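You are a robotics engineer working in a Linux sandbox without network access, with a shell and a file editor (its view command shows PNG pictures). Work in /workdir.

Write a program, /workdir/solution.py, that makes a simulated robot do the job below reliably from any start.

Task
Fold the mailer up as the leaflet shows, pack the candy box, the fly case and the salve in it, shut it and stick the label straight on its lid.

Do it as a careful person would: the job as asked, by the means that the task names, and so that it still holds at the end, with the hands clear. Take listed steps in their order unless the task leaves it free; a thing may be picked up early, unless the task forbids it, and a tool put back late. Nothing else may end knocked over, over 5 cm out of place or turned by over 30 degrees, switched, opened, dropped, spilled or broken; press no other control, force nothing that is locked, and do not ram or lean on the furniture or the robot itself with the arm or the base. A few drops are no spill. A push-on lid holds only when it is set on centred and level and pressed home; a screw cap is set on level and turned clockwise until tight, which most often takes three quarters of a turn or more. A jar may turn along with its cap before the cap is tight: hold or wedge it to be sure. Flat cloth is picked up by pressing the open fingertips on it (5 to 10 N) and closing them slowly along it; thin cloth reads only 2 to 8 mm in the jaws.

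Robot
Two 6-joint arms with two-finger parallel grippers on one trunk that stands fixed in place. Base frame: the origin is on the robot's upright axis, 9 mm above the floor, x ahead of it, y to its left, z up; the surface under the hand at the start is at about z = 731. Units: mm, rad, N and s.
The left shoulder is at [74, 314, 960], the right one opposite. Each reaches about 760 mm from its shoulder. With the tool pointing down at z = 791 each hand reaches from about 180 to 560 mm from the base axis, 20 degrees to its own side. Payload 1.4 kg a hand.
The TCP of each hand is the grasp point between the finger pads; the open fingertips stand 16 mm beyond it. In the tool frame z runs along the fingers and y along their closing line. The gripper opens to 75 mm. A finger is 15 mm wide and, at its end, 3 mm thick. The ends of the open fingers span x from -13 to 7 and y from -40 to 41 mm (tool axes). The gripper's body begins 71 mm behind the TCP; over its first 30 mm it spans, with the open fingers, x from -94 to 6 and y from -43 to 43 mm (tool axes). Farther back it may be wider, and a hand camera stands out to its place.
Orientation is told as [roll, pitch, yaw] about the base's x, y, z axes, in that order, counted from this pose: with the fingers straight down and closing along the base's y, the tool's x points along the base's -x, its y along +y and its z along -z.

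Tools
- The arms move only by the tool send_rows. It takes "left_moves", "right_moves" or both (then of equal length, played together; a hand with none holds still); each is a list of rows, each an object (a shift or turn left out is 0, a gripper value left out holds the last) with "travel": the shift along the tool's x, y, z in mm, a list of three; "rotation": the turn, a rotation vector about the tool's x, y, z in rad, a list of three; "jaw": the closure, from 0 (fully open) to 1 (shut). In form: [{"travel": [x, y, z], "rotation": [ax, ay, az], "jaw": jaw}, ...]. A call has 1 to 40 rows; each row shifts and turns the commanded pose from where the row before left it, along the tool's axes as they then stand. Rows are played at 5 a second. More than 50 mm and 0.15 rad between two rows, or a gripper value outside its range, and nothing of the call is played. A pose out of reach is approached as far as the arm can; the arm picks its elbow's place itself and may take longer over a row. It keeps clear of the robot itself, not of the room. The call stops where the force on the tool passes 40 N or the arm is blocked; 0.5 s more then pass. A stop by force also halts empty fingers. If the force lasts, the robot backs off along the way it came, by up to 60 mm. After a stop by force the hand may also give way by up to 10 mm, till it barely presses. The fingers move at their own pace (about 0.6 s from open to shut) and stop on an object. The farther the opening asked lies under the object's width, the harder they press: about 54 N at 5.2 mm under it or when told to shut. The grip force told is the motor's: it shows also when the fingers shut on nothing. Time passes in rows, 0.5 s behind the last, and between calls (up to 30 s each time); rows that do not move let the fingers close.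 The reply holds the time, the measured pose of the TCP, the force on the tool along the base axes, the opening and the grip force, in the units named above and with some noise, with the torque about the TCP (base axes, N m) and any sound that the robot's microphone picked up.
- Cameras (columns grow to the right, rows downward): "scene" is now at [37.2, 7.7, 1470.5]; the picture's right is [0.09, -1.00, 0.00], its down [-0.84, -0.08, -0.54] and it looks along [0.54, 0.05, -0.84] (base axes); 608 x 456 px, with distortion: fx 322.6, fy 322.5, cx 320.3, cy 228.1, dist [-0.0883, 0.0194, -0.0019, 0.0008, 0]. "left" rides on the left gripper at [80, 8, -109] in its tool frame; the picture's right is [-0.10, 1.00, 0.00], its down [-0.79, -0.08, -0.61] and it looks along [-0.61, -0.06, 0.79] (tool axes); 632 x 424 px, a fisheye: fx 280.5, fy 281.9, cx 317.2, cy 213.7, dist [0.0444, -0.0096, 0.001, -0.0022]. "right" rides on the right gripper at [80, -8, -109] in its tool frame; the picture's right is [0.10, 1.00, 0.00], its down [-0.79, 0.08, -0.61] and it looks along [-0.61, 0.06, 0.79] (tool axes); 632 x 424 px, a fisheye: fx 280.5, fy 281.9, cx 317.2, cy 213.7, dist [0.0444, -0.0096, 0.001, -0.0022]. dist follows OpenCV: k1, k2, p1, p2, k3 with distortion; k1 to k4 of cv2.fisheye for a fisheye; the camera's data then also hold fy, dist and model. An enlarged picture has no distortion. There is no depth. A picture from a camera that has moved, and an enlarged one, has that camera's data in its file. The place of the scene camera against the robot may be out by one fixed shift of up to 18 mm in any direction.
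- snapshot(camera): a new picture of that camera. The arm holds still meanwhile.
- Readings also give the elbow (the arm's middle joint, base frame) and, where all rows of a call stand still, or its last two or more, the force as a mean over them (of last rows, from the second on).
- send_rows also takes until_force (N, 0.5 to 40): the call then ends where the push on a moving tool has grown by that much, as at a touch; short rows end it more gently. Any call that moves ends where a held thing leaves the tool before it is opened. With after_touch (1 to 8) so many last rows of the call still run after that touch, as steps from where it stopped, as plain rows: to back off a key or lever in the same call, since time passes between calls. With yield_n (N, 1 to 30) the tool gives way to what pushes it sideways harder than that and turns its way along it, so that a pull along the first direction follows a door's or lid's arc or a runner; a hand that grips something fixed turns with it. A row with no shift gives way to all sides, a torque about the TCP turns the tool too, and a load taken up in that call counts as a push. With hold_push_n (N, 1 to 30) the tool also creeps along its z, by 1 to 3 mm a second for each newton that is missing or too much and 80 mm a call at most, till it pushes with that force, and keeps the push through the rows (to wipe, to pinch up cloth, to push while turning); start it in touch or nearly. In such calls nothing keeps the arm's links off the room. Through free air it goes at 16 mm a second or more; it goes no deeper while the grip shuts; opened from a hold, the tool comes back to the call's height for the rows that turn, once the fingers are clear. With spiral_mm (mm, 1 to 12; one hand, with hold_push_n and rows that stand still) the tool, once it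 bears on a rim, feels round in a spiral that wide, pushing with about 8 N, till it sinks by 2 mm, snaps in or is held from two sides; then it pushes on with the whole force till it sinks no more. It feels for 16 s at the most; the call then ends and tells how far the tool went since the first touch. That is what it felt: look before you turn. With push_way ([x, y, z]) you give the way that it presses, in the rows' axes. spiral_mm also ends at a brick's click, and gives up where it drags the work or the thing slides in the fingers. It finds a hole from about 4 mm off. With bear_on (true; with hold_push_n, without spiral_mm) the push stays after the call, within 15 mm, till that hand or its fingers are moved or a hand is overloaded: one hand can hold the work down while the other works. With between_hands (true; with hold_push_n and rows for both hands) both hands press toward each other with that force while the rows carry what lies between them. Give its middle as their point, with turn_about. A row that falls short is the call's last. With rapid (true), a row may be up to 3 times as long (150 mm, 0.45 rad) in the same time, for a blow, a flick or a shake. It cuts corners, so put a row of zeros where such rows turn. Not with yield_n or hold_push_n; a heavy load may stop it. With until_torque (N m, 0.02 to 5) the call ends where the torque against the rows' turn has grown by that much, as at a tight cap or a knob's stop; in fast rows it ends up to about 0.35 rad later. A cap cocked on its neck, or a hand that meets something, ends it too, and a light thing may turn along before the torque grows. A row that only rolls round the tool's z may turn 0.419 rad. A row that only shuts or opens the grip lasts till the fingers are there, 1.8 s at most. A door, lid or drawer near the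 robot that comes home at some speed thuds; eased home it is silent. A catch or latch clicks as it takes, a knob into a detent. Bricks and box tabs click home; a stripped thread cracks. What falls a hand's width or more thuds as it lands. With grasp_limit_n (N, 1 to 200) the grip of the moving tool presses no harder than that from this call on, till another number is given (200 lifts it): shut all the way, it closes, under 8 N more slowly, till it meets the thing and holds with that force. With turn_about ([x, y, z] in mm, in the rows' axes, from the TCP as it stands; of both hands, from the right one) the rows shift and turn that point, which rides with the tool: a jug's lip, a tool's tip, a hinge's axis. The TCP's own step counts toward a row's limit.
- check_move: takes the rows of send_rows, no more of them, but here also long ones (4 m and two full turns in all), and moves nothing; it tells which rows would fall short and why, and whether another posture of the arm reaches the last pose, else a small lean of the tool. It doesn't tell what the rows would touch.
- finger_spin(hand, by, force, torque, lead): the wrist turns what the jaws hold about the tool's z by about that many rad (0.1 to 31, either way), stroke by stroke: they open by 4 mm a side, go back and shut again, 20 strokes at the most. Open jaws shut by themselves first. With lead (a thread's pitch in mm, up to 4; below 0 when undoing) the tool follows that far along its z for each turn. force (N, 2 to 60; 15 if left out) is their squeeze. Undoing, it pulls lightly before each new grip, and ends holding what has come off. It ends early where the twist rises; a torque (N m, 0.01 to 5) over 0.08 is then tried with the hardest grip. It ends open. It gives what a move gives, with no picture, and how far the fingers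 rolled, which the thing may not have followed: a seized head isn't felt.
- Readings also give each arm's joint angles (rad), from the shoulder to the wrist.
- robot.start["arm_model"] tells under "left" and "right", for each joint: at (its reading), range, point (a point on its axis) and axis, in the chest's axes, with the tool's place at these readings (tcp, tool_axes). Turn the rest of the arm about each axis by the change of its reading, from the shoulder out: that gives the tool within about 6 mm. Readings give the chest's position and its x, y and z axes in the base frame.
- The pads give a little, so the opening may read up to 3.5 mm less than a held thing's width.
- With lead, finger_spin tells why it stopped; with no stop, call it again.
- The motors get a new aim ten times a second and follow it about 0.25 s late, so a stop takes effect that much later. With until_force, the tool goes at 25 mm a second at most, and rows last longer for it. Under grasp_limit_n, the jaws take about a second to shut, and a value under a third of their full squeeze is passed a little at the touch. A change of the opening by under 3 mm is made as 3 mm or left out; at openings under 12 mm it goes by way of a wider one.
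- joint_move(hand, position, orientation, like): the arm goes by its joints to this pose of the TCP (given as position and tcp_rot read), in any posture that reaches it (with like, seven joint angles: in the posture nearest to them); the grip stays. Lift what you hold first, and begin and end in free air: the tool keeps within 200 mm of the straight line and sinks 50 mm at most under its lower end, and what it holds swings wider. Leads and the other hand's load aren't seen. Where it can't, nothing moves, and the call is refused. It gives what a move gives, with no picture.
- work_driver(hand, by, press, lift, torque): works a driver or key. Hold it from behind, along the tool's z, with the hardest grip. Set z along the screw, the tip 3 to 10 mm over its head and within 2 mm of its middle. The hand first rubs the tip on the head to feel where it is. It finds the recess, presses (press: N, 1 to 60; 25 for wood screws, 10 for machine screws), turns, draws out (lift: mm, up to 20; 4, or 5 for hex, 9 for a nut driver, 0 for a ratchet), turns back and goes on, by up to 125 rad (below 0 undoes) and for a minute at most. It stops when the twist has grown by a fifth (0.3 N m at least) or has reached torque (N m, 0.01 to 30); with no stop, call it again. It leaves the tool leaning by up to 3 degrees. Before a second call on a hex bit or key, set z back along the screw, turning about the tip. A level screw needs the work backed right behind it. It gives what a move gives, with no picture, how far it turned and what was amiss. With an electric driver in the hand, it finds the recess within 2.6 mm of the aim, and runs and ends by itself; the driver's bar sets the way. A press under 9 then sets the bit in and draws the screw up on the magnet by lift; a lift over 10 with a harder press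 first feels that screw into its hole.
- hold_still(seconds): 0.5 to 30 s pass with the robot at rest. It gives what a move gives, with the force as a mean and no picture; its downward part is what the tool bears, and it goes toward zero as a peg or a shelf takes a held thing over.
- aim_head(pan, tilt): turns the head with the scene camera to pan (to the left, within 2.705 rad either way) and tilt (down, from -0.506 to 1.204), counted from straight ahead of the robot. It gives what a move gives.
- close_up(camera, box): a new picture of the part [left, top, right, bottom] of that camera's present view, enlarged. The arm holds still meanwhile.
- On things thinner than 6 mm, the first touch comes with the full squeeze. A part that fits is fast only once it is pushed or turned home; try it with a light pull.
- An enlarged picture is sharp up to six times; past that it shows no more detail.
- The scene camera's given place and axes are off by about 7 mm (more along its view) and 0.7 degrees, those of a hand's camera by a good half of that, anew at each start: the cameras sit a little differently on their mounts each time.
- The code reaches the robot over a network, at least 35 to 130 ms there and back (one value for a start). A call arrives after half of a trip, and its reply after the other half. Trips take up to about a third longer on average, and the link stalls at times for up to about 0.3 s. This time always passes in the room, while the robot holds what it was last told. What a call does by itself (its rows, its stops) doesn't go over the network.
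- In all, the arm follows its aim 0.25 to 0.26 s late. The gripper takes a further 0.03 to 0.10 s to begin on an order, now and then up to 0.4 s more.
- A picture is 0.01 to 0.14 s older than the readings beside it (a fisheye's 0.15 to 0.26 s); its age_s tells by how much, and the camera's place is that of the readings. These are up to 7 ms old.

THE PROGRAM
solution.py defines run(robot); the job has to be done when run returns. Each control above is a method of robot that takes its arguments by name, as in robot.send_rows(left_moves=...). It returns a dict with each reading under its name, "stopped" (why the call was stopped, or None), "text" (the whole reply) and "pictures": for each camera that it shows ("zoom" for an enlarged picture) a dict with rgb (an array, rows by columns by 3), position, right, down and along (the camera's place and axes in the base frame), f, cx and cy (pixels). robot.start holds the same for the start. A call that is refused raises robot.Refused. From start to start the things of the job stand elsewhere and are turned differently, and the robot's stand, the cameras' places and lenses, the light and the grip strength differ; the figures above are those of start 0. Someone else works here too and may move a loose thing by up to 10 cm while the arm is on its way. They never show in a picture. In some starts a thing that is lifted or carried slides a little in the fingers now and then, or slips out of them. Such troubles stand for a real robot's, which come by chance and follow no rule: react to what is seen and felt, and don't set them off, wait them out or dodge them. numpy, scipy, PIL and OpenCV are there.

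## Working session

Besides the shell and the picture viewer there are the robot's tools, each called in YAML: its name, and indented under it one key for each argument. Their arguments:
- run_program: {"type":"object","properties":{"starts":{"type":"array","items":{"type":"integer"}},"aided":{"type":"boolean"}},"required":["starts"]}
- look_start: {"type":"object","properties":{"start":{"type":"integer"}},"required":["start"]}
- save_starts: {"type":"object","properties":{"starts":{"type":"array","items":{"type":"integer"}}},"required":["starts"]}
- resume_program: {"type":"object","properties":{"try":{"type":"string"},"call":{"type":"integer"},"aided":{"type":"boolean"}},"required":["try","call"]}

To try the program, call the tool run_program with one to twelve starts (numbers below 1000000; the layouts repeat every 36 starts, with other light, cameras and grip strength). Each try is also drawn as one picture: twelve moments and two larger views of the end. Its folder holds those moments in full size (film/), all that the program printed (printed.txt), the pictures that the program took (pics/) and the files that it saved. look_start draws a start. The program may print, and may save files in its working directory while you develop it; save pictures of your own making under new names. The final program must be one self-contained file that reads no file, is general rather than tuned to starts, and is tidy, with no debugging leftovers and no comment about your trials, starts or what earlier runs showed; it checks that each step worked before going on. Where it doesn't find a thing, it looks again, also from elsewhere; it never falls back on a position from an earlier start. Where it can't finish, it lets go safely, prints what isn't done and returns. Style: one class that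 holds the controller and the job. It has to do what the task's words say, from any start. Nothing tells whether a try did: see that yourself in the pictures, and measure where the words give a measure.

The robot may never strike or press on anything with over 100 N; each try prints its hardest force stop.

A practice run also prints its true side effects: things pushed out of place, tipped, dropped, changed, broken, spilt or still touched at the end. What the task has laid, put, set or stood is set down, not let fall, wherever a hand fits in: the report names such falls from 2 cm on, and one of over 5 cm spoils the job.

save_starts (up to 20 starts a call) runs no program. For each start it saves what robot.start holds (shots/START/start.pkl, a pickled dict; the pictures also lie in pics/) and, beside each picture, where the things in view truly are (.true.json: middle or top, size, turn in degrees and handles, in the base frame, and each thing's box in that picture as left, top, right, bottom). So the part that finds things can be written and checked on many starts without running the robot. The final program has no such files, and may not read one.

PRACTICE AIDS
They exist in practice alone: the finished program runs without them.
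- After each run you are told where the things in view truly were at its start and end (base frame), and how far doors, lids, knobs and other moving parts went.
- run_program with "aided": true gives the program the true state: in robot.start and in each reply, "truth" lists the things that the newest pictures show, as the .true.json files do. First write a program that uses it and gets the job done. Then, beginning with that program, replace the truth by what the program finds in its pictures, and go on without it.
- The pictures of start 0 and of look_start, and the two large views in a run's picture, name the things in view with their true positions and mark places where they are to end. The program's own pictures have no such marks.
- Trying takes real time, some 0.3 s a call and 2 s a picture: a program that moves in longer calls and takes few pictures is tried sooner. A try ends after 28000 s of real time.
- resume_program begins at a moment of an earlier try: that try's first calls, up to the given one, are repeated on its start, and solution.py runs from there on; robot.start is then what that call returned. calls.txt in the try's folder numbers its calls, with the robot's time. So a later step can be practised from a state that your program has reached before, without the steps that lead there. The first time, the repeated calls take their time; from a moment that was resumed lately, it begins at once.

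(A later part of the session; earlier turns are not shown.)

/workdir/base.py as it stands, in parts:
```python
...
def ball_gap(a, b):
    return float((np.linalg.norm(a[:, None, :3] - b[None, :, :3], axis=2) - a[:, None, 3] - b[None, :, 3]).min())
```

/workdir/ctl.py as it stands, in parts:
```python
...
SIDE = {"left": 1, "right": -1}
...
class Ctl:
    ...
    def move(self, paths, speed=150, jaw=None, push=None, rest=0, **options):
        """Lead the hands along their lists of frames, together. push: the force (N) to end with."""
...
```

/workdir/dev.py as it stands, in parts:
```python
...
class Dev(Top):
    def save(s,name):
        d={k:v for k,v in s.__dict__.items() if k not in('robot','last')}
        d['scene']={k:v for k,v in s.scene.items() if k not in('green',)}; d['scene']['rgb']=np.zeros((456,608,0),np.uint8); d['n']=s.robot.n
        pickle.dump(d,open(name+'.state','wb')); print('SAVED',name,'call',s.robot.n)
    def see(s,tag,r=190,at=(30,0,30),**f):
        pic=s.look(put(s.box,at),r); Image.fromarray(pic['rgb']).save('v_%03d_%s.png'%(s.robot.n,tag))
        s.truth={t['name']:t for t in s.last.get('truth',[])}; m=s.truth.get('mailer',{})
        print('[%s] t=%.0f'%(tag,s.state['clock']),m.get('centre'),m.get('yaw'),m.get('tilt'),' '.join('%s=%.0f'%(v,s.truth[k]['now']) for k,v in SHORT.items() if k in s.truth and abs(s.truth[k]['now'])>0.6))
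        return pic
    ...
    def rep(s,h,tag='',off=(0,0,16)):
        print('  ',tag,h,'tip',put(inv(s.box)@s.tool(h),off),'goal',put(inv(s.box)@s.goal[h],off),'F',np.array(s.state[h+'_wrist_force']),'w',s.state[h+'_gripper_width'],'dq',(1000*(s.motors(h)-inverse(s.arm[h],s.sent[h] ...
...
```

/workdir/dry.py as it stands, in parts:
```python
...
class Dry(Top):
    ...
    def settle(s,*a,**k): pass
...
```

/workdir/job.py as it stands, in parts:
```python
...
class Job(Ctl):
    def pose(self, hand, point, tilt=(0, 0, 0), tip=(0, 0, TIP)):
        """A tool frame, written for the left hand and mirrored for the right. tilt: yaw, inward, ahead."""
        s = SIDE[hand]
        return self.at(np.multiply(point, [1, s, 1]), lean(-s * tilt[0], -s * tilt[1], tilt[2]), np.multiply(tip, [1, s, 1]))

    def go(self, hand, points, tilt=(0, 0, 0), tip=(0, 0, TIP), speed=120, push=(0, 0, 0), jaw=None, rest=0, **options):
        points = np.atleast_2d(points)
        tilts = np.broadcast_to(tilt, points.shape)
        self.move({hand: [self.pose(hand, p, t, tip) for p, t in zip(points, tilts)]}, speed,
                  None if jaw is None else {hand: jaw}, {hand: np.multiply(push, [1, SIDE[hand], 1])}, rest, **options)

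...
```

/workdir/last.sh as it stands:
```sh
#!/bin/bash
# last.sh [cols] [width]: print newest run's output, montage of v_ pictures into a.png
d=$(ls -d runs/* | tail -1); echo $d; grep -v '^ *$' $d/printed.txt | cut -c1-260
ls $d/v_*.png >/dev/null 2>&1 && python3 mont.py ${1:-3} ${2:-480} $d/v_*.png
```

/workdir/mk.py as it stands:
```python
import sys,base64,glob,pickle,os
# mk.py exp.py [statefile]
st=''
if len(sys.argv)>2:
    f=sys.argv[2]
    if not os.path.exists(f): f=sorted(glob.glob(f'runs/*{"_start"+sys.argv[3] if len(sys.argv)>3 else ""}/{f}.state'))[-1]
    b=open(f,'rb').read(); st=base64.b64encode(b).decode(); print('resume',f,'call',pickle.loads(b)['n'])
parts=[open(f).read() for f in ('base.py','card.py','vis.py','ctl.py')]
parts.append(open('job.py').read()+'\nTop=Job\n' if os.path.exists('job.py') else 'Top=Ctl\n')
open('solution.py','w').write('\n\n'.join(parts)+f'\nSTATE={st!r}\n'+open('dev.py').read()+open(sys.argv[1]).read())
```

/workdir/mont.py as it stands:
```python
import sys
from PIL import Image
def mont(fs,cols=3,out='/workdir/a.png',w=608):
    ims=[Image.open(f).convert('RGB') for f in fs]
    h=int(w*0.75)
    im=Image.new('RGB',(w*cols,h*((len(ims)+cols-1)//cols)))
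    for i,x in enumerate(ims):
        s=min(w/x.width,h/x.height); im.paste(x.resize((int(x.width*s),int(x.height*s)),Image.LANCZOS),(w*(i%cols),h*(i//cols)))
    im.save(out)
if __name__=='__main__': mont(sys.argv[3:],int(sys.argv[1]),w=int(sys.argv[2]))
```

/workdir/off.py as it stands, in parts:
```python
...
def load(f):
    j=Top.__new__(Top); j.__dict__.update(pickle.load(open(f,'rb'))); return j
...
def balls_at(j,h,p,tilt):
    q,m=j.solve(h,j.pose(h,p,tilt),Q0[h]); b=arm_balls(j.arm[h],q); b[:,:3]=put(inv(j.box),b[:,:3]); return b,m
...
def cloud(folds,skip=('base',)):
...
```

resume_program:
  try: "045_start29"
  call: 291
  aided: true

```text
start 29: the program ran to its end; ended at 419 s after 14 calls; force stops 0; side effects: gift mailer is still touched; gift mailer left roll is still touched; picture: runs/046_start29/film.png
truly, at the start (base frame, mm): mailer middle [408.0, -18.0, 734.0], turned -73.0 degrees; candy box middle [336.0, 391.0, 741.0], turned 1.0 degrees; mailer inside top [412.0, -16.0, 735.0], turned -73.0 degrees; fly case middle [482.0, 298.0, 741.0], turned -116.0 degrees; salve middle [434.0, 437.0, 741.0], turned -89.0 degrees; label middle [574.0, -238.0, 807.0], turned -118.0 degrees; mailer left inner wall middle [354.0, 161.0, 734.0], turned to -0.0 degrees (shut 90.0, open 0.0); mailer left wall top middle [363.0, 131.0, 734.0], turned to -0.0 degrees (shut 90.0, open 0.0); mailer left outer wall middle [372.0, 100.0, 734.0], turned to -0.0 degrees (shut 90.0, open 0.0); mailer left front ear middle [300.0, 67.0, 734.0], turned to -0.0 degrees (shut 90.0, open 0.0); mailer left back ear middle [451.0, 113.0, 734.0], turned to 0.0 degrees (shut 90.0, open 0.0); mailer left lid wing middle [531.0, 128.0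, 734.0], turned to 0.0 degrees (shut 90.0, open 0.0); mailer right front ear middle [365.0, -148.0, 734.0], turned to -0.0 degrees (shut 90.0, open 0.0); mailer right inner wall middle [462.0, -196.0, 734.0], turned to -0.0 degrees (shut 90.0, open 0.0); mailer right wall top middle [453.0, -166.0, 734.0], turned to -0.0 degrees (shut 90.0, open 0.0); mailer front wall middle [331.0, -41.0, 734.0], turned to 0.0 degrees (shut 90.0, open 0.0)
truly, at the end (base frame, mm): mailer middle [424.0, 1.0, 734.0], turned -87.0 degrees; candy box middle [336.0, 391.0, 741.0], turned 1.0 degrees; mailer inside top [428.0, 2.0, 735.0], turned -87.0 degrees; fly case middle [482.0, 298.0, 741.0], turned -116.0 degrees; salve middle [434.0, 437.0, 741.0], turned -89.0 degrees; label middle [574.0, -238.0, 807.0], turned -118.0 degrees; mailer left wall top middle [419.0, 90.0, 793.0], turned to 73.9 degrees (shut 90.0, open 0.0); mailer left inner wall middle [421.0, 69.0, 772.0], turned to 64.7 degrees (shut 90.0, open 0.0); mailer left outer wall middle [419.0, 94.0, 763.0], turned to 91.3 degrees (shut 90.0, open 0.0); mailer left front ear middle [387.0, 86.0, 763.0], turned to 99.7 degrees (shut 90.0, open 0.0); mailer back wall middle [478.0, 4.0, 763.0], turned to 83.9 degrees (shut 90.0, open 0.0); mailer front wall middle [369.0, -1.0, 762.0], turned to 83.7 degrees (shut 90.0, open 0.0); mailer left lid wing middle [482.0, 108.0, 841.0], turned to 0.1 degrees (shut 90.0, open 0.0); mailer right outer wall middle [430.0, -121.0, 734.0], turned to 0.0 degrees (shut 90.0, open 0.0); mailer right back ear middle [487.0, -108.0, 761.0], turned to -9.8 degrees (shut 90.0, open 0.0); mailer right front ear middle [372.0, -113.0, 761.0], turned to -7.1 degrees (shut 90.0, open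 0.0)
truly, parts that move: mailer left inner wall turns from 90 (shut) to 0 (open) degrees: -0 at the start, -0 to 103.7 on the way, 64.7 at the end; mailer left wall top turns from 90 (shut) to 0 (open) degrees: -0 at the start, -0 to 73.9 on the way, 73.9 at the end; mailer left outer wall turns from 90 (shut) to 0 (open) degrees: -0 at the start, -0 to 91.4 on the way, 91.3 at the end; mailer left front ear turns from 90 (shut) to 0 (open) degrees: -0 at the start, -0 to 100.9 on the way, 99.7 at the end; mailer left back ear turns from 90 (shut) to 0 (open) degrees: 0 at the start, 0 to 93.3 on the way, 93.3 at the end; mailer left lid wing turns from 90 (shut) to 0 (open) degrees: 0 at the start, 0 to 0.1 on the way, 0.1 at the end; mailer right front ear turns from 90 (shut) to 0 (open) degrees: -0 at the start, -7.1 to -0 on the way, -7.1 at the end; mailer right inner wall turns from 90 (shut) to 0 (open) degrees: -0 at the start, -0 to -0 on the way, -0 at the end
```

```bash
cd /workdir && ./last.sh 4 420 | sed 's/ dq.*//'
```

```text
runs/046_start29
    left tip [ -6.9 137.7  58.1] goal [ -0.  135.2  62.2] F [-2.3  1.6  1.4] w 0.0
[above] t=408 [424.0, 2.0, 734.0] -87.0 0 F=84 B=84 Lfe=87 Lbe=87 Lo=52 Lt=39 Li=74 Rbe=-10
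    left tip [ -7.1 132.8  50.9] goal [ -0.  128.5  52.2] F [-3.7  3.5  7.9] w 0.0
[on] t=409 [424.0, 2.0, 734.0] -87.0 0 F=84 B=84 Lfe=87 Lbe=87 Lo=50 Lt=46 Li=73 Rbe=-10
    left tip [-8.1 90.7 61.5] goal [-0.  88.9 62.8] F [-4.5  5.3  6.4] w 0.0
[up] t=412 [424.0, 2.0, 734.0] -87.0 0 F=84 B=84 Lfe=93 Lo=91 Lt=62 Li=68 Rfe=-7 Rbe=-10
    left tip [-6.6 88.7 61.8] goal [-0.  89.1 59.9] F [-3.6  6.5 12.7] w 0.0
[p10] t=414 [424.0, 2.0, 734.0] -87.0 0 F=84 B=84 Lfe=101 Lo=91 Lt=71 Li=65 Rfe=-7 Rbe=-10
    left tip [-5.7 87.5 62.4] goal [-0.  89.1 59.9] F [-3.4  5.4 19.5] w 0.0
[p16] t=416 [424.0, 2.0, 734.0] -87.0 0 F=84 B=84 Lfe=100 Lo=91 Lt=74 Li=65 Rfe=-7 Rbe=-10
    left tip [-1.8 84.3 66.9] goal [-0.  89.1 59.9] F [-0.2  3.5 25.2] w 0.0
[p22] t=418 [424.0, 1.0, 734.0] -87.0 0 F=84 B=84 Lfe=100 Lo=91 Lt=74 Li=65 Rfe=-7 Rbe=-10
SAVED a call 305
```

View /workdir/a.png

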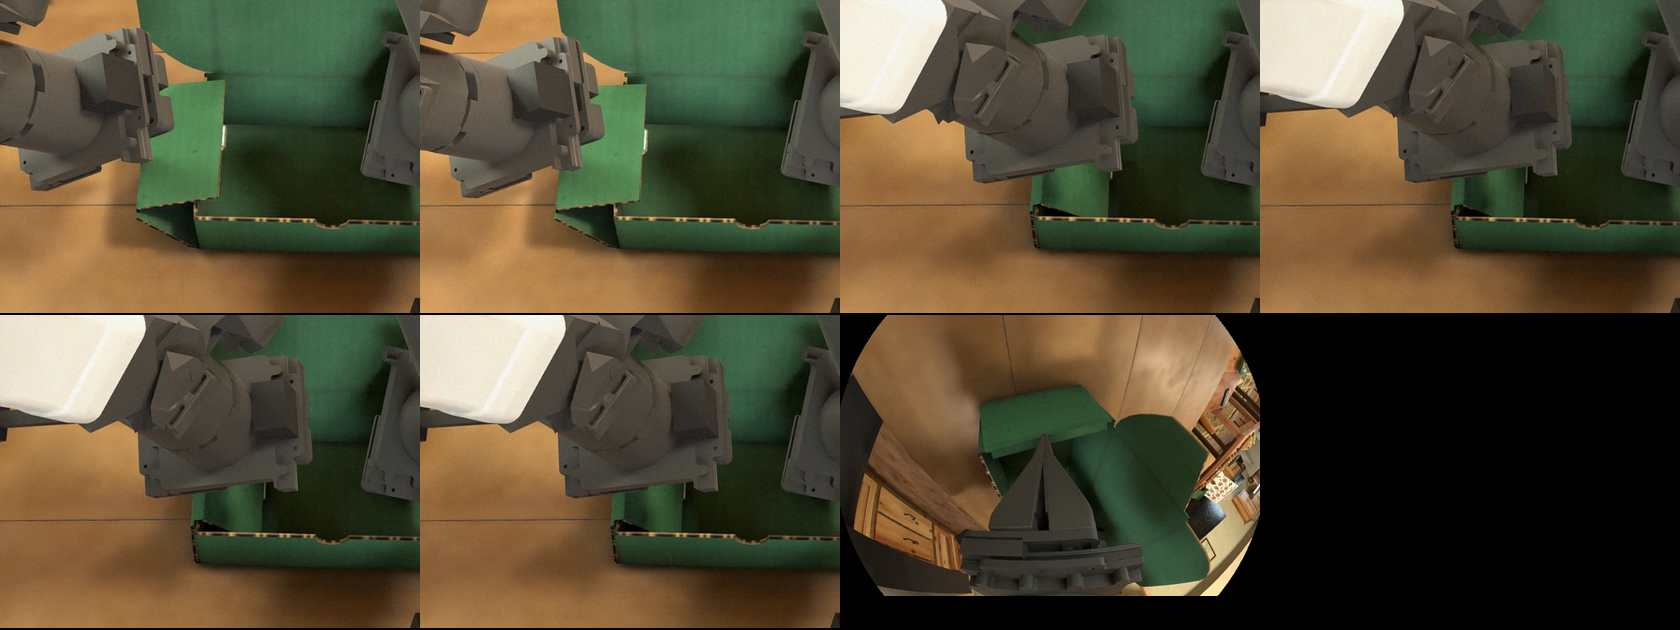

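```bash
cd /workdir && cat > e.py <<'EOF'
def exp(j):
    L,R='left','right'
    S=lambda t,**f: (j.rep(L),j.see(t,90,(0,80,40),**f))
    j.go(L,(0,89,60),(90,15,20),speed=30,push=(0,-2,-10))
    j.go(R,[(15,40,15),(-10,60,100),(-30,200,120)],(0,22,33))
    for i,f in ((5,12),(-5,12),(-5,20)):
        j.go(L,(0,89,60),(90,i,20),speed=30,push=(0,-2,-f),rest=5); S('p%d'%f)
    j.save('a')
EOF
python3 mk.py e.py runs/046_start29/a.state
```

```text
resume runs/046_start29/a.state call 305
```

resume_program:
  try: "046_start29"
  call: 305
  aided: true

```text
start 29: the program ran to its end; ended at 430 s after 8 calls; force stops 0; side effects: gift mailer left roll is still touched; picture: runs/047_start29/film.png
truly, at the start (base frame, mm): mailer middle [408.0, -18.0, 734.0], turned -73.0 degrees; candy box middle [336.0, 391.0, 741.0], turned 1.0 degrees; mailer inside top [412.0, -16.0, 735.0], turned -73.0 degrees; fly case middle [482.0, 298.0, 741.0], turned -116.0 degrees; salve middle [434.0, 437.0, 741.0], turned -89.0 degrees; label middle [574.0, -238.0, 807.0], turned -118.0 degrees; mailer left inner wall middle [354.0, 161.0, 734.0], turned to -0.0 degrees (shut 90.0, open 0.0); mailer left wall top middle [363.0, 131.0, 734.0], turned to -0.0 degrees (shut 90.0, open 0.0); mailer left outer wall middle [372.0, 100.0, 734.0], turned to -0.0 degrees (shut 90.0, open 0.0); mailer left front ear middle [300.0, 67.0, 734.0], turned to -0.0 degrees (shut 90.0, open 0.0); mailer left back ear middle [451.0, 113.0, 734.0], turned to 0.0 degrees (shut 90.0, open 0.0); mailer left lid wing middle [531.0, 128.0, 734.0], turned to 0.0 degrees (shut 90.0, open 0.0); mailer right front ear middle [365.0, -148.0, 734.0], turned to -0.0 degrees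 (shut 90.0, open 0.0); mailer right inner wall middle [462.0, -196.0, 734.0], turned to -0.0 degrees (shut 90.0, open 0.0); mailer right wall top middle [453.0, -166.0, 734.0], turned to -0.0 degrees (shut 90.0, open 0.0); mailer front wall middle [331.0, -41.0, 734.0], turned to 0.0 degrees (shut 90.0, open 0.0)
truly, at the end (base frame, mm): mailer middle [424.0, 1.0, 734.0], turned -87.0 degrees; candy box middle [336.0, 391.0, 741.0], turned 1.0 degrees; mailer inside top [428.0, 2.0, 735.0], turned -87.0 degrees; fly case middle [482.0, 298.0, 741.0], turned -116.0 degrees; salve middle [434.0, 437.0, 741.0], turned -89.0 degrees; label middle [574.0, -238.0, 807.0], turned -118.0 degrees; mailer left wall top middle [420.0, 90.0, 792.0], turned to 89.4 degrees (shut 90.0, open 0.0); mailer left inner wall middle [420.0, 75.0, 766.0], turned to 64.7 degrees (shut 90.0, open 0.0); mailer left outer wall middle [419.0, 94.0, 763.0], turned to 90.9 degrees (shut 90.0, open 0.0); mailer left front ear middle [387.0, 88.0, 763.0], turned to 95.0 degrees (shut 90.0, open 0.0); mailer left lid wing middle [482.0, 107.0, 841.0], turned to 0.1 degrees (shut 90.0, open 0.0); mailer front wall middle [369.0, -1.0, 762.0], turned to 83.8 degrees (shut 90.0, open 0.0); mailer back wall middle [478.0, 4.0, 763.0], turned to 83.8 degrees (shut 90.0, open 0.0); mailer lid middle [487.0, 4.0, 841.0], turned to -0.0 degrees (shut 90.0, open 0.0); mailer right inner wall middle [432.0, -185.0, 734.0], turned to -0.0 degrees (shut 90.0, open 0.0); mailer right front ear middle [372.0, -113.0, 761.0], turned to -7.1 degrees (shut 90.0, open 0.0)
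truly, parts that move: mailer left inner wall turns from 90 (shut) to 0 (open) degrees: -0 at the start, -0 to 74.5 on the way, 64.7 at the end; mailer left wall top turns from 90 (shut) to 0 (open) degrees: -0 at the start, -0 to 89.4 on the way, 89.4 at the end; mailer left outer wall turns from 90 (shut) to 0 (open) degrees: -0 at the start, -0 to 91.4 on the way, 90.9 at the end; mailer left front ear turns from 90 (shut) to 0 (open) degrees: -0 at the start, -0 to 100.9 on the way, 95 at the end; mailer left back ear turns from 90 (shut) to 0 (open) degrees: 0 at the start, 0 to 101.1 on the way, 95 at the end; mailer left lid wing turns from 90 (shut) to 0 (open) degrees: 0 at the start, 0 to 0.1 on the way, 0.1 at the end; mailer right front ear turns from 90 (shut) to 0 (open) degrees: -0 at the start, -7.1 to -0 on the way, -7.1 at the end; mailer right inner wall turns from 90 (shut) to 0 (open) degrees: -0 at the start, -0 to -0 on the way, -0 at the end
```

```bash
cd /workdir && ./last.sh 4 420 | sed 's/ dq.*//'
```

```text
runs/047_start29
    left tip [-5.6 88.2 61.9] goal [-0. 89. 60.] F [-2.4  3.1 14.3] w 0.0
[p12] t=425 [424.0, 1.0, 734.0] -87.0 0 F=84 B=84 Lfe=96 Lbe=96 Lo=91 Lt=84 Li=65
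    left tip [-6.5 88.5 61.9] goal [-0. 89. 60.] F [-4.1  3.2 13.5] w 0.0
[p12] t=427 [424.0, 1.0, 734.0] -87.0 0 F=84 B=84 Lfe=95 Lbe=95 Lo=91 Lt=89 Li=65
    left tip [-2.7 84.8 64.6] goal [-0. 89. 60.] F [-0.5  1.1 23.6] w 0.0
[p20] t=430 [424.0, 1.0, 734.0] -87.0 0 F=84 B=84 Lfe=95 Lbe=95 Lo=91 Lt=89 Li=65
SAVED a call 313
```

```bash
cd /workdir; cat > t.py <<'EOF'
exec(open('off.py').read())
j=load('runs/045_start29/a.state')
folds={'front':86,'back':84,'left front ear':90,'left back ear':90,'left outer':90,'left top':90,'left inner':90,'right outer':90}
tree=cKDTree(cloud(folds,('base','left inner','left top','left outer','left front ear','left back ear')))
def cand(h,pts,ts):
    o=[]
    for p in pts:
      for t in ts:
        b,m=balls_at(j,h,p,t)
        if m>1: continue
        P=np.multiply(p,[1,SIDE[h],1]); c=b[np.linalg.norm(b[:,:3]-P,axis=1)>25]
        g=min((tree.query(c[:,:3])[0]-c[:,3]).min(),(c[:,2]-c[:,3]).min())
        if g>2: o.append((g,p,t,b))
    return o
def level(yaw,l):
    y,l=np.radians([yaw,l]); return (yaw,round(np.degrees(np.arctan2(np.sin(l)*np.cos(y),np.cos(l)))),round(np.degrees(np.arcsin(np.sin(l)*np.sin(y)))))
TS=[level(y,l) for y in (40,55,70) for l in (35,45,55,65)]
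A=cand('left',[(x,88,60) for x in (-25,0,25)],TS)
B=cand('right',[(x,-80,12) for x in (-20,-5,10,25)],list(itertools.product((-30,0,15,30,45,60,90),(15,22,30,40),(12,18,24,32))))
res=[(round(min(a[0],b[0],ball_gap(a[3],b[3])-15)),round(a[0]),round(b[0]),round(ball_gap(a[3],b[3])),a[1:3],b[1:3]) for a in A for b in B]
for t in TS: print(max([r for r in res if r[4][1]==t],default=None))
EOF
python3 t.py
```

```text
(8, 11, 8, 23, ((25, 88, 60), (40, 28, 22)), ((-20, -80, 12), (15, 40, 18)))
(10, 30, 10, 26, ((-25, 88, 60), (40, 37, 27)), ((-5, -80, 12), (15, 40, 24)))
(11, 27, 12, 26, ((-25, 88, 60), (40, 48, 32)), ((-5, -80, 12), (30, 40, 24)))
(12, 28, 12, 27, ((25, 88, 60), (40, 59, 36)), ((-5, -80, 12), (-30, 15, 24)))
(-1, 37, 5, 14, ((0, 88, 60), (55, 22, 28)), ((-5, -80, 12), (0, 40, 24)))
(5, 41, 6, 20, ((0, 88, 60), (55, 30, 35)), ((10, -80, 12), (0, 40, 32)))
(7, 36, 8, 22, ((25, 88, 60), (55, 39, 42)), ((-20, -80, 12), (15, 40, 18)))
(10, 19, 10, 26, ((-25, 88, 60), (55, 51, 48)), ((-5, -80, 12), (15, 40, 24)))
(-18, 34, 5, -3, ((25, 88, 60), (70, 13, 33)), ((-5, -80, 12), (0, 40, 24)))
(-10, 40, 5, 5, ((25, 88, 60), (70, 19, 42)), ((-5, -80, 12), (0, 40, 24)))
(-6, 31, 5, 9, ((25, 88, 60), (70, 26, 50)), ((-5, -80, 12), (0, 40, 24)))
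(-3, 22, 6, 12, ((25, 88, 60), (70, 36, 58)), ((10, -80, 12), (0, 40, 32)))
```

```bash
cd /workdir && cat > e.py <<'EOF'
def exp(j):
    L,R='left','right'
    S=lambda t,**f: (j.rep(L),j.rep(R),j.see(t,90,(0,80,40),**f))
    j.go(R,(15,33,1.5),(0,20,33),push=(0,0,-12))
    def apex(lo,r=64): return np.array([-15,93.3+r*np.cos(np.radians(lo+4)),r*np.sin(np.radians(lo+4))])
    t=(40,40,29); tip=(-3,3,16)
    j.go(L,[apex(45,130),apex(52,75)],t,tip); j.settle(L); S('above',F=84,B=84,Lo=52,Lt=39,Li=74,Lfe=90,Lbe=90)
    j.go(L,apex(54,61),t,tip,speed=30,push=(0,-0.5,-0.5)); S('on')
    j.go(L,[apex(a,63) for a in (65,78,90)],t,tip,speed=30,push=[(0,-2.5,-2),(0,-2.5,-3),(0,-2,-4)]); S('up',Lo=90)
    j.go(L,apex(90,60),t,tip,speed=30,push=(0,-2,-13),rest=5); S('p')
    j.save('a')
    j.go(R,[(15,33,14),(-5,-30,16)],[(0,20,33),(15,40,24)],speed=60); S('near')
    for y,f in ((62,1),(78,3),(82,6),(82,10)):
        j.move({R:j.pose(R,(-5,-y,13),(15,40,24)),L:j.goal[L]},30,push={R:(0,f,0),L:(0,-2-0.7*f,-13)},rest=2); S('f%d'%f)
    j.go(R,(-5,-30,20),(15,40,24),speed=60); S('back')
    j.save('b')
EOF
python3 dry.py e.py runs/045_start29/a.state; python3 mk.py e.py runs/045_start29/a.state
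```

```text
[above] (32, 'left top', 11, 'z71', 'x-161') (8, 'front', 21, 'z18', 'x-154') gap 155
[on] (17, 'left top', 11, 'z60', 'x-162') (8, 'front', 21, 'z18', 'x-154') gap 144
[up] (19, 'left top', 11, 'z71', 'x-163') (8, 'front', 21, 'z18', 'x-154') gap 108
[p] (16, 'left top', 11, 'z67', 'x-166') (8, 'front', 21, 'z18', 'x-154') gap 110
[near] (16, 'left top', 11, 'z67', 'x-166') (9, 'lid', 33, 'z34', 'x-155') gap 80
[f1] (15, 'left top', 11, 'z67', 'x-166') (-10, 'left inner', 15, 'z31', 'x-156') gap 47
[f3] (15, 'left top', 11, 'z67', 'x-165') (-7, 'left inner', 12, 'z32', 'x-156') gap 29
[f6] (15, 'left top', 11, 'z67', 'x-165') (-9, 'left inner', 12, 'z32', 'x-156') gap 24
[f10] (15, 'left top', 11, 'z67', 'x-165') (-8, 'left inner', 12, 'z33', 'x-157') gap 22
[back] (15, 'left top', 11, 'z67', 'x-165') (9, 'lid', 33, 'z38', 'x-155') gap 77
time 18.6
resume runs/045_start29/a.state call 291
```

resume_program:
  try: "045_start29"
  call: 291
  aided: true

```text
start 29: the program ran to its end; ended at 426 s after 22 calls; force stops 0; side effects: gift mailer front is still touched; gift mailer left inner is still touched; picture: runs/048_start29/film.png
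truly, at the start (base frame, mm): mailer middle [408.0, -18.0, 734.0], turned -73.0 degrees; candy box middle [336.0, 391.0, 741.0], turned 1.0 degrees; mailer inside top [412.0, -16.0, 735.0], turned -73.0 degrees; fly case middle [482.0, 298.0, 741.0], turned -116.0 degrees; salve middle [434.0, 437.0, 741.0], turned -89.0 degrees; label middle [574.0, -238.0, 807.0], turned -118.0 degrees; mailer left inner wall middle [354.0, 161.0, 734.0], turned to -0.0 degrees (shut 90.0, open 0.0); mailer left wall top middle [363.0, 131.0, 734.0], turned to -0.0 degrees (shut 90.0, open 0.0); mailer left outer wall middle [372.0, 100.0, 734.0], turned to -0.0 degrees (shut 90.0, open 0.0); mailer left front ear middle [300.0, 67.0, 734.0], turned to -0.0 degrees (shut 90.0, open 0.0); mailer left back ear middle [451.0, 113.0, 734.0], turned to 0.0 degrees (shut 90.0, open 0.0); mailer left lid wing middle [531.0, 128.0, 734.0], turned to 0.0 degrees (shut 90.0, open 0.0); mailer right front ear middle [365.0, -148.0, 734.0], turned to -0.0 degrees (shut 90.0, open 0.0); mailer right inner wall middle [462.0, -196.0, 734.0], turned to -0.0 degrees (shut 90.0, open 0.0); mailer right wall top middle [453.0, -166.0, 734.0], turned to -0.0 degrees (shut 90.0, open 0.0); mailer front wall middle [331.0, -41.0, 734.0], turned to 0.0 degrees (shut 90.0, open 0.0)
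truly, at the end (base frame, mm): mailer middle [455.0, 19.0, 734.0], turned -64.0 degrees; candy box middle [336.0, 391.0, 741.0], turned 1.0 degrees; fly case middle [482.0, 298.0, 741.0], turned -116.0 degrees; salve middle [434.0, 437.0, 741.0], turned -89.0 degrees; label middle [574.0, -238.0, 807.0], turned -118.0 degrees; mailer front wall middle [398.0, -9.0, 760.0], turned to 65.4 degrees (shut 90.0, open 0.0); mailer left front ear middle [375.0, 86.0, 768.0], turned to 74.8 degrees (shut 90.0, open 0.0); mailer left outer wall middle [405.0, 123.0, 752.0], turned to 40.1 degrees (shut 90.0, open 0.0); mailer left wall top middle [396.0, 144.0, 774.0], turned to 38.2 degrees (shut 90.0, open 0.0); mailer left inner wall middle [406.0, 122.0, 791.0], turned to 72.5 degrees (shut 90.0, open 0.0); mailer left back ear middle [446.0, 115.0, 764.0], turned to 86.7 degrees (shut 90.0, open 0.0); mailer back wall middle [506.0, 43.0, 762.0], turned to 82.1 degrees (shut 90.0, open 0.0); mailer lid middle [515.0, 48.0, 841.0], turned to -0.0 degrees (shut 90.0, open 0.0); mailer right front ear middle [445.0, -111.0, 758.0], turned to -7.1 degrees (shut 90.0, open 0.0); mailer left lid wing middle [471.0, 141.0, 841.0], turned to 0.1 degrees (shut 90.0, open 0.0); mailer right outer wall middle [509.0, -92.0, 734.0], turned to 0.0 degrees (shut 90.0, open 0.0)
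truly, parts that move: mailer left inner wall turns from 90 (shut) to 0 (open) degrees: -0 at the start, -0 to 74.5 on the way, 72.5 at the end; mailer left wall top turns from 90 (shut) to 0 (open) degrees: -0 at the start, -0 to 39.4 on the way, 38.2 at the end; mailer left outer wall turns from 90 (shut) to 0 (open) degrees: -0 at the start, -0 to 90.4 on the way, 40.1 at the end; mailer left front ear turns from 90 (shut) to 0 (open) degrees: -0 at the start, -0 to 89.9 on the way, 74.8 at the end; mailer left back ear turns from 90 (shut) to 0 (open) degrees: 0 at the start, 0 to 89.9 on the way, 86.7 at the end; mailer left lid wing turns from 90 (shut) to 0 (open) degrees: 0 at the start, 0 to 0.1 on the way, 0.1 at the end; mailer right front ear turns from 90 (shut) to 0 (open) degrees: -0 at the start, -7.1 to -0 on the way, -7.1 at the end; mailer right inner wall turns from 90 (shut) to 0 (open) degrees: -0 at the start, -0 to -0 on the way, -0 at the end
```

```bash
cd /workdir && ./last.sh 4 420 | sed 's/ dq.*//'
```

```text
runs/048_start29
    left tip [-19.  133.9  60.2] goal [-18.7 133.6  60.8] F [-1.5  0.9 -2.1] w 0.0
    right tip [ 21.2 -26.5  11.8] goal [ 15.  -33.    1.5] F [ 1.6  1.3 13.4] w 0.0
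[above] t=407 [424.0, 2.0, 734.0] -87.0 0 F=84 B=84 Lfe=87 Lbe=87 Lo=52 Lt=39 Li=74 Rfe=-7 Rbe=-10
    left tip [-20.7 126.1  48.7] goal [-18.7 124.   50.4] F [-2.2  2.8  0.5] w 0.0
    right tip [ 22.4 -28.3  11.7] goal [ 15.  -33.    1.5] F [ 2.2  1.1 12.7] w 0.0
[on] t=409 [424.0, 2.0, 734.0] -87.0 0 F=84 B=84 Lfe=87 Lbe=87 Lo=59 Lt=39 Li=74 Rfe=-7 Rbe=-10
    left tip [-34.8  96.7  45.1] goal [-18.7  87.3  61.5] F [-1.   2.5  0.4] w 0.0
    right tip [ 22.2 -28.1  11.6] goal [ 15.  -33.    1.5] F [ 2.4  1.5 12.1] w 0.0
[up] t=411 [424.0, 2.0, 734.0] -87.0 0 F=84 B=84 Lfe=90 Lbe=90 Lo=90 Lt=39 Li=74 Rfe=-7 Rbe=-10
    left tip [-80.1 123.1   4.2] goal [-18.7  87.5  58.5] F [0.4 0.7 1.2] w 0.0
    right tip [ 20.4 -29.2  10.2] goal [ 15.  -33.    1.5] F [ 1.6  0.9 12.5] w 0.0
[p] t=414 [424.0, 2.0, 734.0] -87.0 0 F=84 B=84 Lfe=90 Lo=52 Lt=39 Li=74 Rfe=-7 Rbe=-10
SAVED a call 301
    left tip [-80.7 122.6   4.1] goal [-18.7  87.5  58.5] F [-0.3  0.4  1.5] w 0.0
    right tip [-14.7  25.2   8.2] goal [-5. 30. 16.] F [-4.3 -2.5  2.3] w 0.0
[near] t=416 [421.0, 1.0, 734.0] -87.0 0 F=84 B=84 Lfe=90 Lbe=87 Lo=51 Lt=39 Li=74 Rfe=-7
    left tip [-80.7 123.1   4.1] goal [-18.7  87.5  58.5] F [-0.1  1.3  1.7] w 0.0
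    right tip [-19.6  65.6   8.3] goal [-5. 62. 13.] F [-2.3 -1.6  1.6] w 0.0
[f1] t=419 [421.0, 2.0, 734.0] -88.0 0 F=84 B=84 Lfe=90 Lbe=87 Lo=51 Lt=39 Li=74 Rfe=-7
    left tip [-84.6 114.7   5.8] goal [-18.7  87.5  58.5] F [-1.3  0.7  0.6] w 0.0
    right tip [-16.9  87.8  14.8] goal [-5. 78. 13.] F [-1.5 -3.1  1.2] w 0.0
[f3] t=421 [422.0, 2.0, 734.0] -88.0 0 F=84 B=84 Lfe=85 Lbe=87 Lo=51 Lt=39 Li=74 Rfe=-7
    left tip [-81.4 105.2  10.3] goal [-18.7  87.5  58.5] F [-0.5  1.8  1.4] w 0.0
    right tip [-15.2 106.9  26.7] goal [-5. 82. 13.] F [-0.9 -1.6  1.9] w 0.0
[f6] t=422 [419.0, 16.0, 734.0] -90.0 0 F=82 B=84 tuck=1 Lfe=79 Lbe=87 Lo=48 Lt=38 Li=72
    left tip [-84.5  99.2  12.1] goal [-18.7  87.5  58.5] F [-2.6  3.3  0.6] w 0.0
    right tip [-16.3 116.9  33. ] goal [-5. 82. 13.] F [ 1.4 -3.7 -0.9] w 0.0
[f10] t=424 [452.0, 40.0, 734.0] -67.0 0 F=81 B=83 tuck=1 Lfe=75 Lbe=87 Lo=40 Lt=38 Li=72
    left tip [-85.   96.6  13.3] goal [-18.7  87.5  58.5] F [-2.3  2.2  1.3] w 0.0
    right tip [-9.7 34.3 21.6] goal [-5. 30. 20.] F [ 2.1  1.4 -0.9] w 0.0
[back] t=425 [455.0, 19.0, 734.0] -64.0 0 F=65 B=82 Lfe=75 Lbe=87 Lo=40 Lt=38 Li=72 Rfe=-7
SAVED b call 313
```

```bash
cd /workdir && cat > e.py <<'EOF'
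def exp(j):
    L,R='left','right'
    S=lambda t,**f: (j.rep(L),j.rep(R),j.see(t,90,(0,80,40),**f))
    j.go(L,(0,89,60),(90,0,20),speed=30,push=(0,-2,-10))
    j.go(L,[(0,89,60)]*2,[(65,15,28),(40,36,29)],(0,2,16),speed=40,push=(0,-2,-10),rest=3); S('p',F=84,B=84,Lo=90,Lt=90,Li=65,Lfe=90,Lbe=90)
    j.save('a')
    j.go(R,[(-30,100,130),(-5,10,65),(5,-30,20)],[(0,20,33),(15,40,24),(15,40,24)],speed=100); S('near')
    for y,f in ((62,1),(78,3),(82,6),(82,10)):
        j.move({R:j.pose(R,(0,-y,15),(15,40,24)),L:j.goal[L]},30,push={R:(0,f,0),L:(0,-2-0.5*f,-11)},rest=2); S('f%d'%f)
    j.go(R,(0,-30,20),(15,40,24),speed=60); S('back')
    j.save('b')
EOF
python3 dry.py e.py runs/047_start29/a.state; python3 mk.py e.py runs/047_start29/a.state
```

```text
[p] (19, 'left outer', 11, 'z76', 'x-147') (114, 'right wing', 15, 'z141', 'x-195') gap 266
[near] (19, 'left outer', 11, 'z76', 'x-147') (0, 'lid', 33, 'z38', 'x-145') gap 76
[f1] (19, 'left outer', 11, 'z75', 'x-147') (5, 'lid', 33, 'z33', 'x-151') gap 45
[f3] (19, 'left outer', 11, 'z76', 'x-147') (5, 'lid', 33, 'z34', 'x-151') gap 28
[f6] (19, 'left outer', 11, 'z76', 'x-147') (2, 'left inner', 15, 'z34', 'x-152') gap 22
[f10] (19, 'left outer', 11, 'z76', 'x-147') (1, 'left inner', 15, 'z35', 'x-152') gap 20
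[back] (19, 'left outer', 11, 'z76', 'x-147') (4, 'lid', 33, 'z38', 'x-150') gap 74
time 16.6
resume runs/047_start29/a.state call 313
```

resume_program:
  try: "047_start29"
  call: 313
  aided: true

```text
start 29: the program ran to its end; ended at 448 s after 15 calls; force stops 0; side effects: gift mailer front is still touched; picture: runs/049_start29/film.png
truly, at the start (base frame, mm): mailer middle [408.0, -18.0, 734.0], turned -73.0 degrees; candy box middle [336.0, 391.0, 741.0], turned 1.0 degrees; mailer inside top [412.0, -16.0, 735.0], turned -73.0 degrees; fly case middle [482.0, 298.0, 741.0], turned -116.0 degrees; salve middle [434.0, 437.0, 741.0], turned -89.0 degrees; label middle [574.0, -238.0, 807.0], turned -118.0 degrees; mailer left inner wall middle [354.0, 161.0, 734.0], turned to -0.0 degrees (shut 90.0, open 0.0); mailer left wall top middle [363.0, 131.0, 734.0], turned to -0.0 degrees (shut 90.0, open 0.0); mailer left outer wall middle [372.0, 100.0, 734.0], turned to -0.0 degrees (shut 90.0, open 0.0); mailer left front ear middle [300.0, 67.0, 734.0], turned to -0.0 degrees (shut 90.0, open 0.0); mailer left back ear middle [451.0, 113.0, 734.0], turned to 0.0 degrees (shut 90.0, open 0.0); mailer left lid wing middle [531.0, 128.0, 734.0], turned to 0.0 degrees (shut 90.0, open 0.0); mailer right front ear middle [365.0, -148.0, 734.0], turned to -0.0 degrees (shut 90.0, open 0.0); mailer right inner wall middle [462.0, -196.0, 734.0], turned to -0.0 degrees (shut 90.0, open 0.0); mailer right wall top middle [453.0, -166.0, 734.0], turned to -0.0 degrees (shut 90.0, open 0.0); mailer front wall middle [331.0, -41.0, 734.0], turned to 0.0 degrees (shut 90.0, open 0.0)
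truly, at the end (base frame, mm): mailer middle [473.0, -4.0, 734.0], turned -45.0 degrees; candy box middle [336.0, 391.0, 741.0], turned 1.0 degrees; mailer inside top [476.0, -1.0, 735.0], turned -45.0 degrees; salve middle [434.0, 437.0, 741.0], turned -89.0 degrees; label middle [574.0, -238.0, 807.0], turned -118.0 degrees; mailer left wall top middle [377.0, 93.0, 776.0], turned to 40.8 degrees (shut 90.0, open 0.0); mailer left front ear middle [379.0, 30.0, 768.0], turned to 89.5 degrees (shut 90.0, open 0.0); mailer left outer wall middle [392.0, 78.0, 753.0], turned to 41.8 degrees (shut 90.0, open 0.0); mailer left inner wall middle [391.0, 78.0, 797.0], turned to 56.8 degrees (shut 90.0, open 0.0); mailer left back ear middle [438.0, 89.0, 767.0], turned to 86.9 degrees (shut 90.0, open 0.0); mailer front wall middle [427.0, -49.0, 760.0], turned to 64.9 degrees (shut 90.0, open 0.0); mailer back wall middle [517.0, 39.0, 761.0], turned to 68.7 degrees (shut 90.0, open 0.0); mailer left lid wing middle [465.0, 133.0, 834.0], turned to 0.1 degrees (shut 90.0, open 0.0); mailer lid middle [538.0, 60.0, 834.0], turned to -0.2 degrees (shut 90.0, open 0.0); mailer right front ear middle [505.0, -130.0, 757.0], turned to -7.1 degrees (shut 90.0, open 0.0); mailer right outer wall middle [559.0, -92.0, 734.0], turned to 0.0 degrees (shut 90.0, open 0.0)
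truly, parts that move: mailer left inner wall turns from 90 (shut) to 0 (open) degrees: -0 at the start, -0 to 64.7 on the way, 56.8 at the end; mailer left wall top turns from 90 (shut) to 0 (open) degrees: -0 at the start, -0 to 89.4 on the way, 40.8 at the end; mailer left outer wall turns from 90 (shut) to 0 (open) degrees: -0 at the start, -0 to 91.3 on the way, 41.8 at the end; mailer left front ear turns from 90 (shut) to 0 (open) degrees: -0 at the start, -0 to 99.7 on the way, 89.5 at the end; mailer left back ear turns from 90 (shut) to 0 (open) degrees: 0 at the start, 0 to 87 on the way, 86.9 at the end; mailer left lid wing turns from 90 (shut) to 0 (open) degrees: 0 at the start, 0 to 0.1 on the way, 0.1 at the end; mailer right front ear turns from 90 (shut) to 0 (open) degrees: -0 at the start, -7.1 to -0 on the way, -7.1 at the end; mailer right inner wall turns from 90 (shut) to 0 (open) degrees: -0 at the start, -0 to -0 on the way, -0 at the end
```

```bash
cd /workdir && ./last.sh 4 420 | sed 's/ dq.*//'
```

```text
runs/049_start29
    left tip [-51.4 110.4  18.6] goal [-1.1 87.4 60.4] F [-1.  -0.4 -0.3] w 0.0
    right tip [ -34.4 -202.5  118.7] goal [ -30. -200.  120.] F [2.9 1.7 0.1] w 0.0
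[p] t=435 [420.0, -19.0, 734.0] -83.0 0 Lfe=90 Lbe=87 Lo=52 Lt=51 Li=65 Rfe=-7
SAVED a call 316
    left tip [-50.1 111.3  18.8] goal [-1.1 87.4 60.4] F [ 0.  -0.1  0.1] w 0.0
    right tip [-4.5 26.8 11.3] goal [ 5. 30. 20.] F [-3.4 -2.   2.1] w 0.0
[near] t=439 [421.0, -19.0, 734.0] -83.0 0 F=84 B=82 Lfe=90 Lbe=87 Lo=52 Lt=51 Li=65 Rfe=-7
    left tip [-50.8 111.7  18. ] goal [-1.1 87.4 60.4] F [-0.1  1.2  1.2] w 0.0
    right tip [-13.3  63.5   9.3] goal [ 0. 62. 15.] F [-1.5 -1.7  1.7] w 0.0
[f1] t=441 [421.0, -19.0, 734.0] -83.0 0 F=84 B=82 Lfe=90 Lbe=87 Lo=52 Lt=51 Li=65 Rfe=-7
    left tip [-52.4 114.6  16.8] goal [-1.1 87.4 60.4] F [-1.1  1.7  3.1] w 0.0
    right tip [-10.5  77.   12.3] goal [-0. 78. 15.] F [-2.5 -5.1  3.2] w 0.0
[f3] t=443 [425.0, -15.0, 734.0] -81.0 0 F=83 B=81 tuck=1 Lfe=80 Lbe=83 Lo=49 Lt=45 Li=64
    left tip [-53.5 115.5  15.8] goal [-1.1 87.4 60.4] F [-0.8  4.7  0.9] w 0.0
    right tip [-2.2 91.9 23.8] goal [-0. 82. 15.] F [-1.1 -6.6  4.3] w 0.0
[f6] t=445 [441.0, -7.0, 734.0] -73.0 0 F=79 B=67 tuck=1 Lfe=77 Lbe=77 Lo=49 Lt=45 Li=46
    left tip [-62.5 109.9  13.5] goal [-1.1 87.4 60.4] F [-1.6  3.9  1.1] w 0.0
    right tip [ -6.7 116.9  38.9] goal [-0. 82. 15.] F [-0.5 -4.9  1.1] w 0.0
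[f10] t=446 [475.0, 13.0, 734.0] -53.0 0 F=75 B=67 tuck=1 Lfe=72 Lbe=77 Lo=42 Lt=33 Li=33
    left tip [-60.7  97.2  18.1] goal [-1.1 87.4 60.4] F [-1.5  1.  -0.7] w 0.0
    right tip [-6.9 34.5 17.4] goal [ 0. 30. 20.] F [ 0.7  1.9 -0.3] w 0.0
[back] t=448 [473.0, -4.0, 734.0] -45.0 0 F=65 B=69 Lfe=90 Lbe=87 Lo=42 Lt=41 Li=57 Rfe=-7
SAVED b call 328
```

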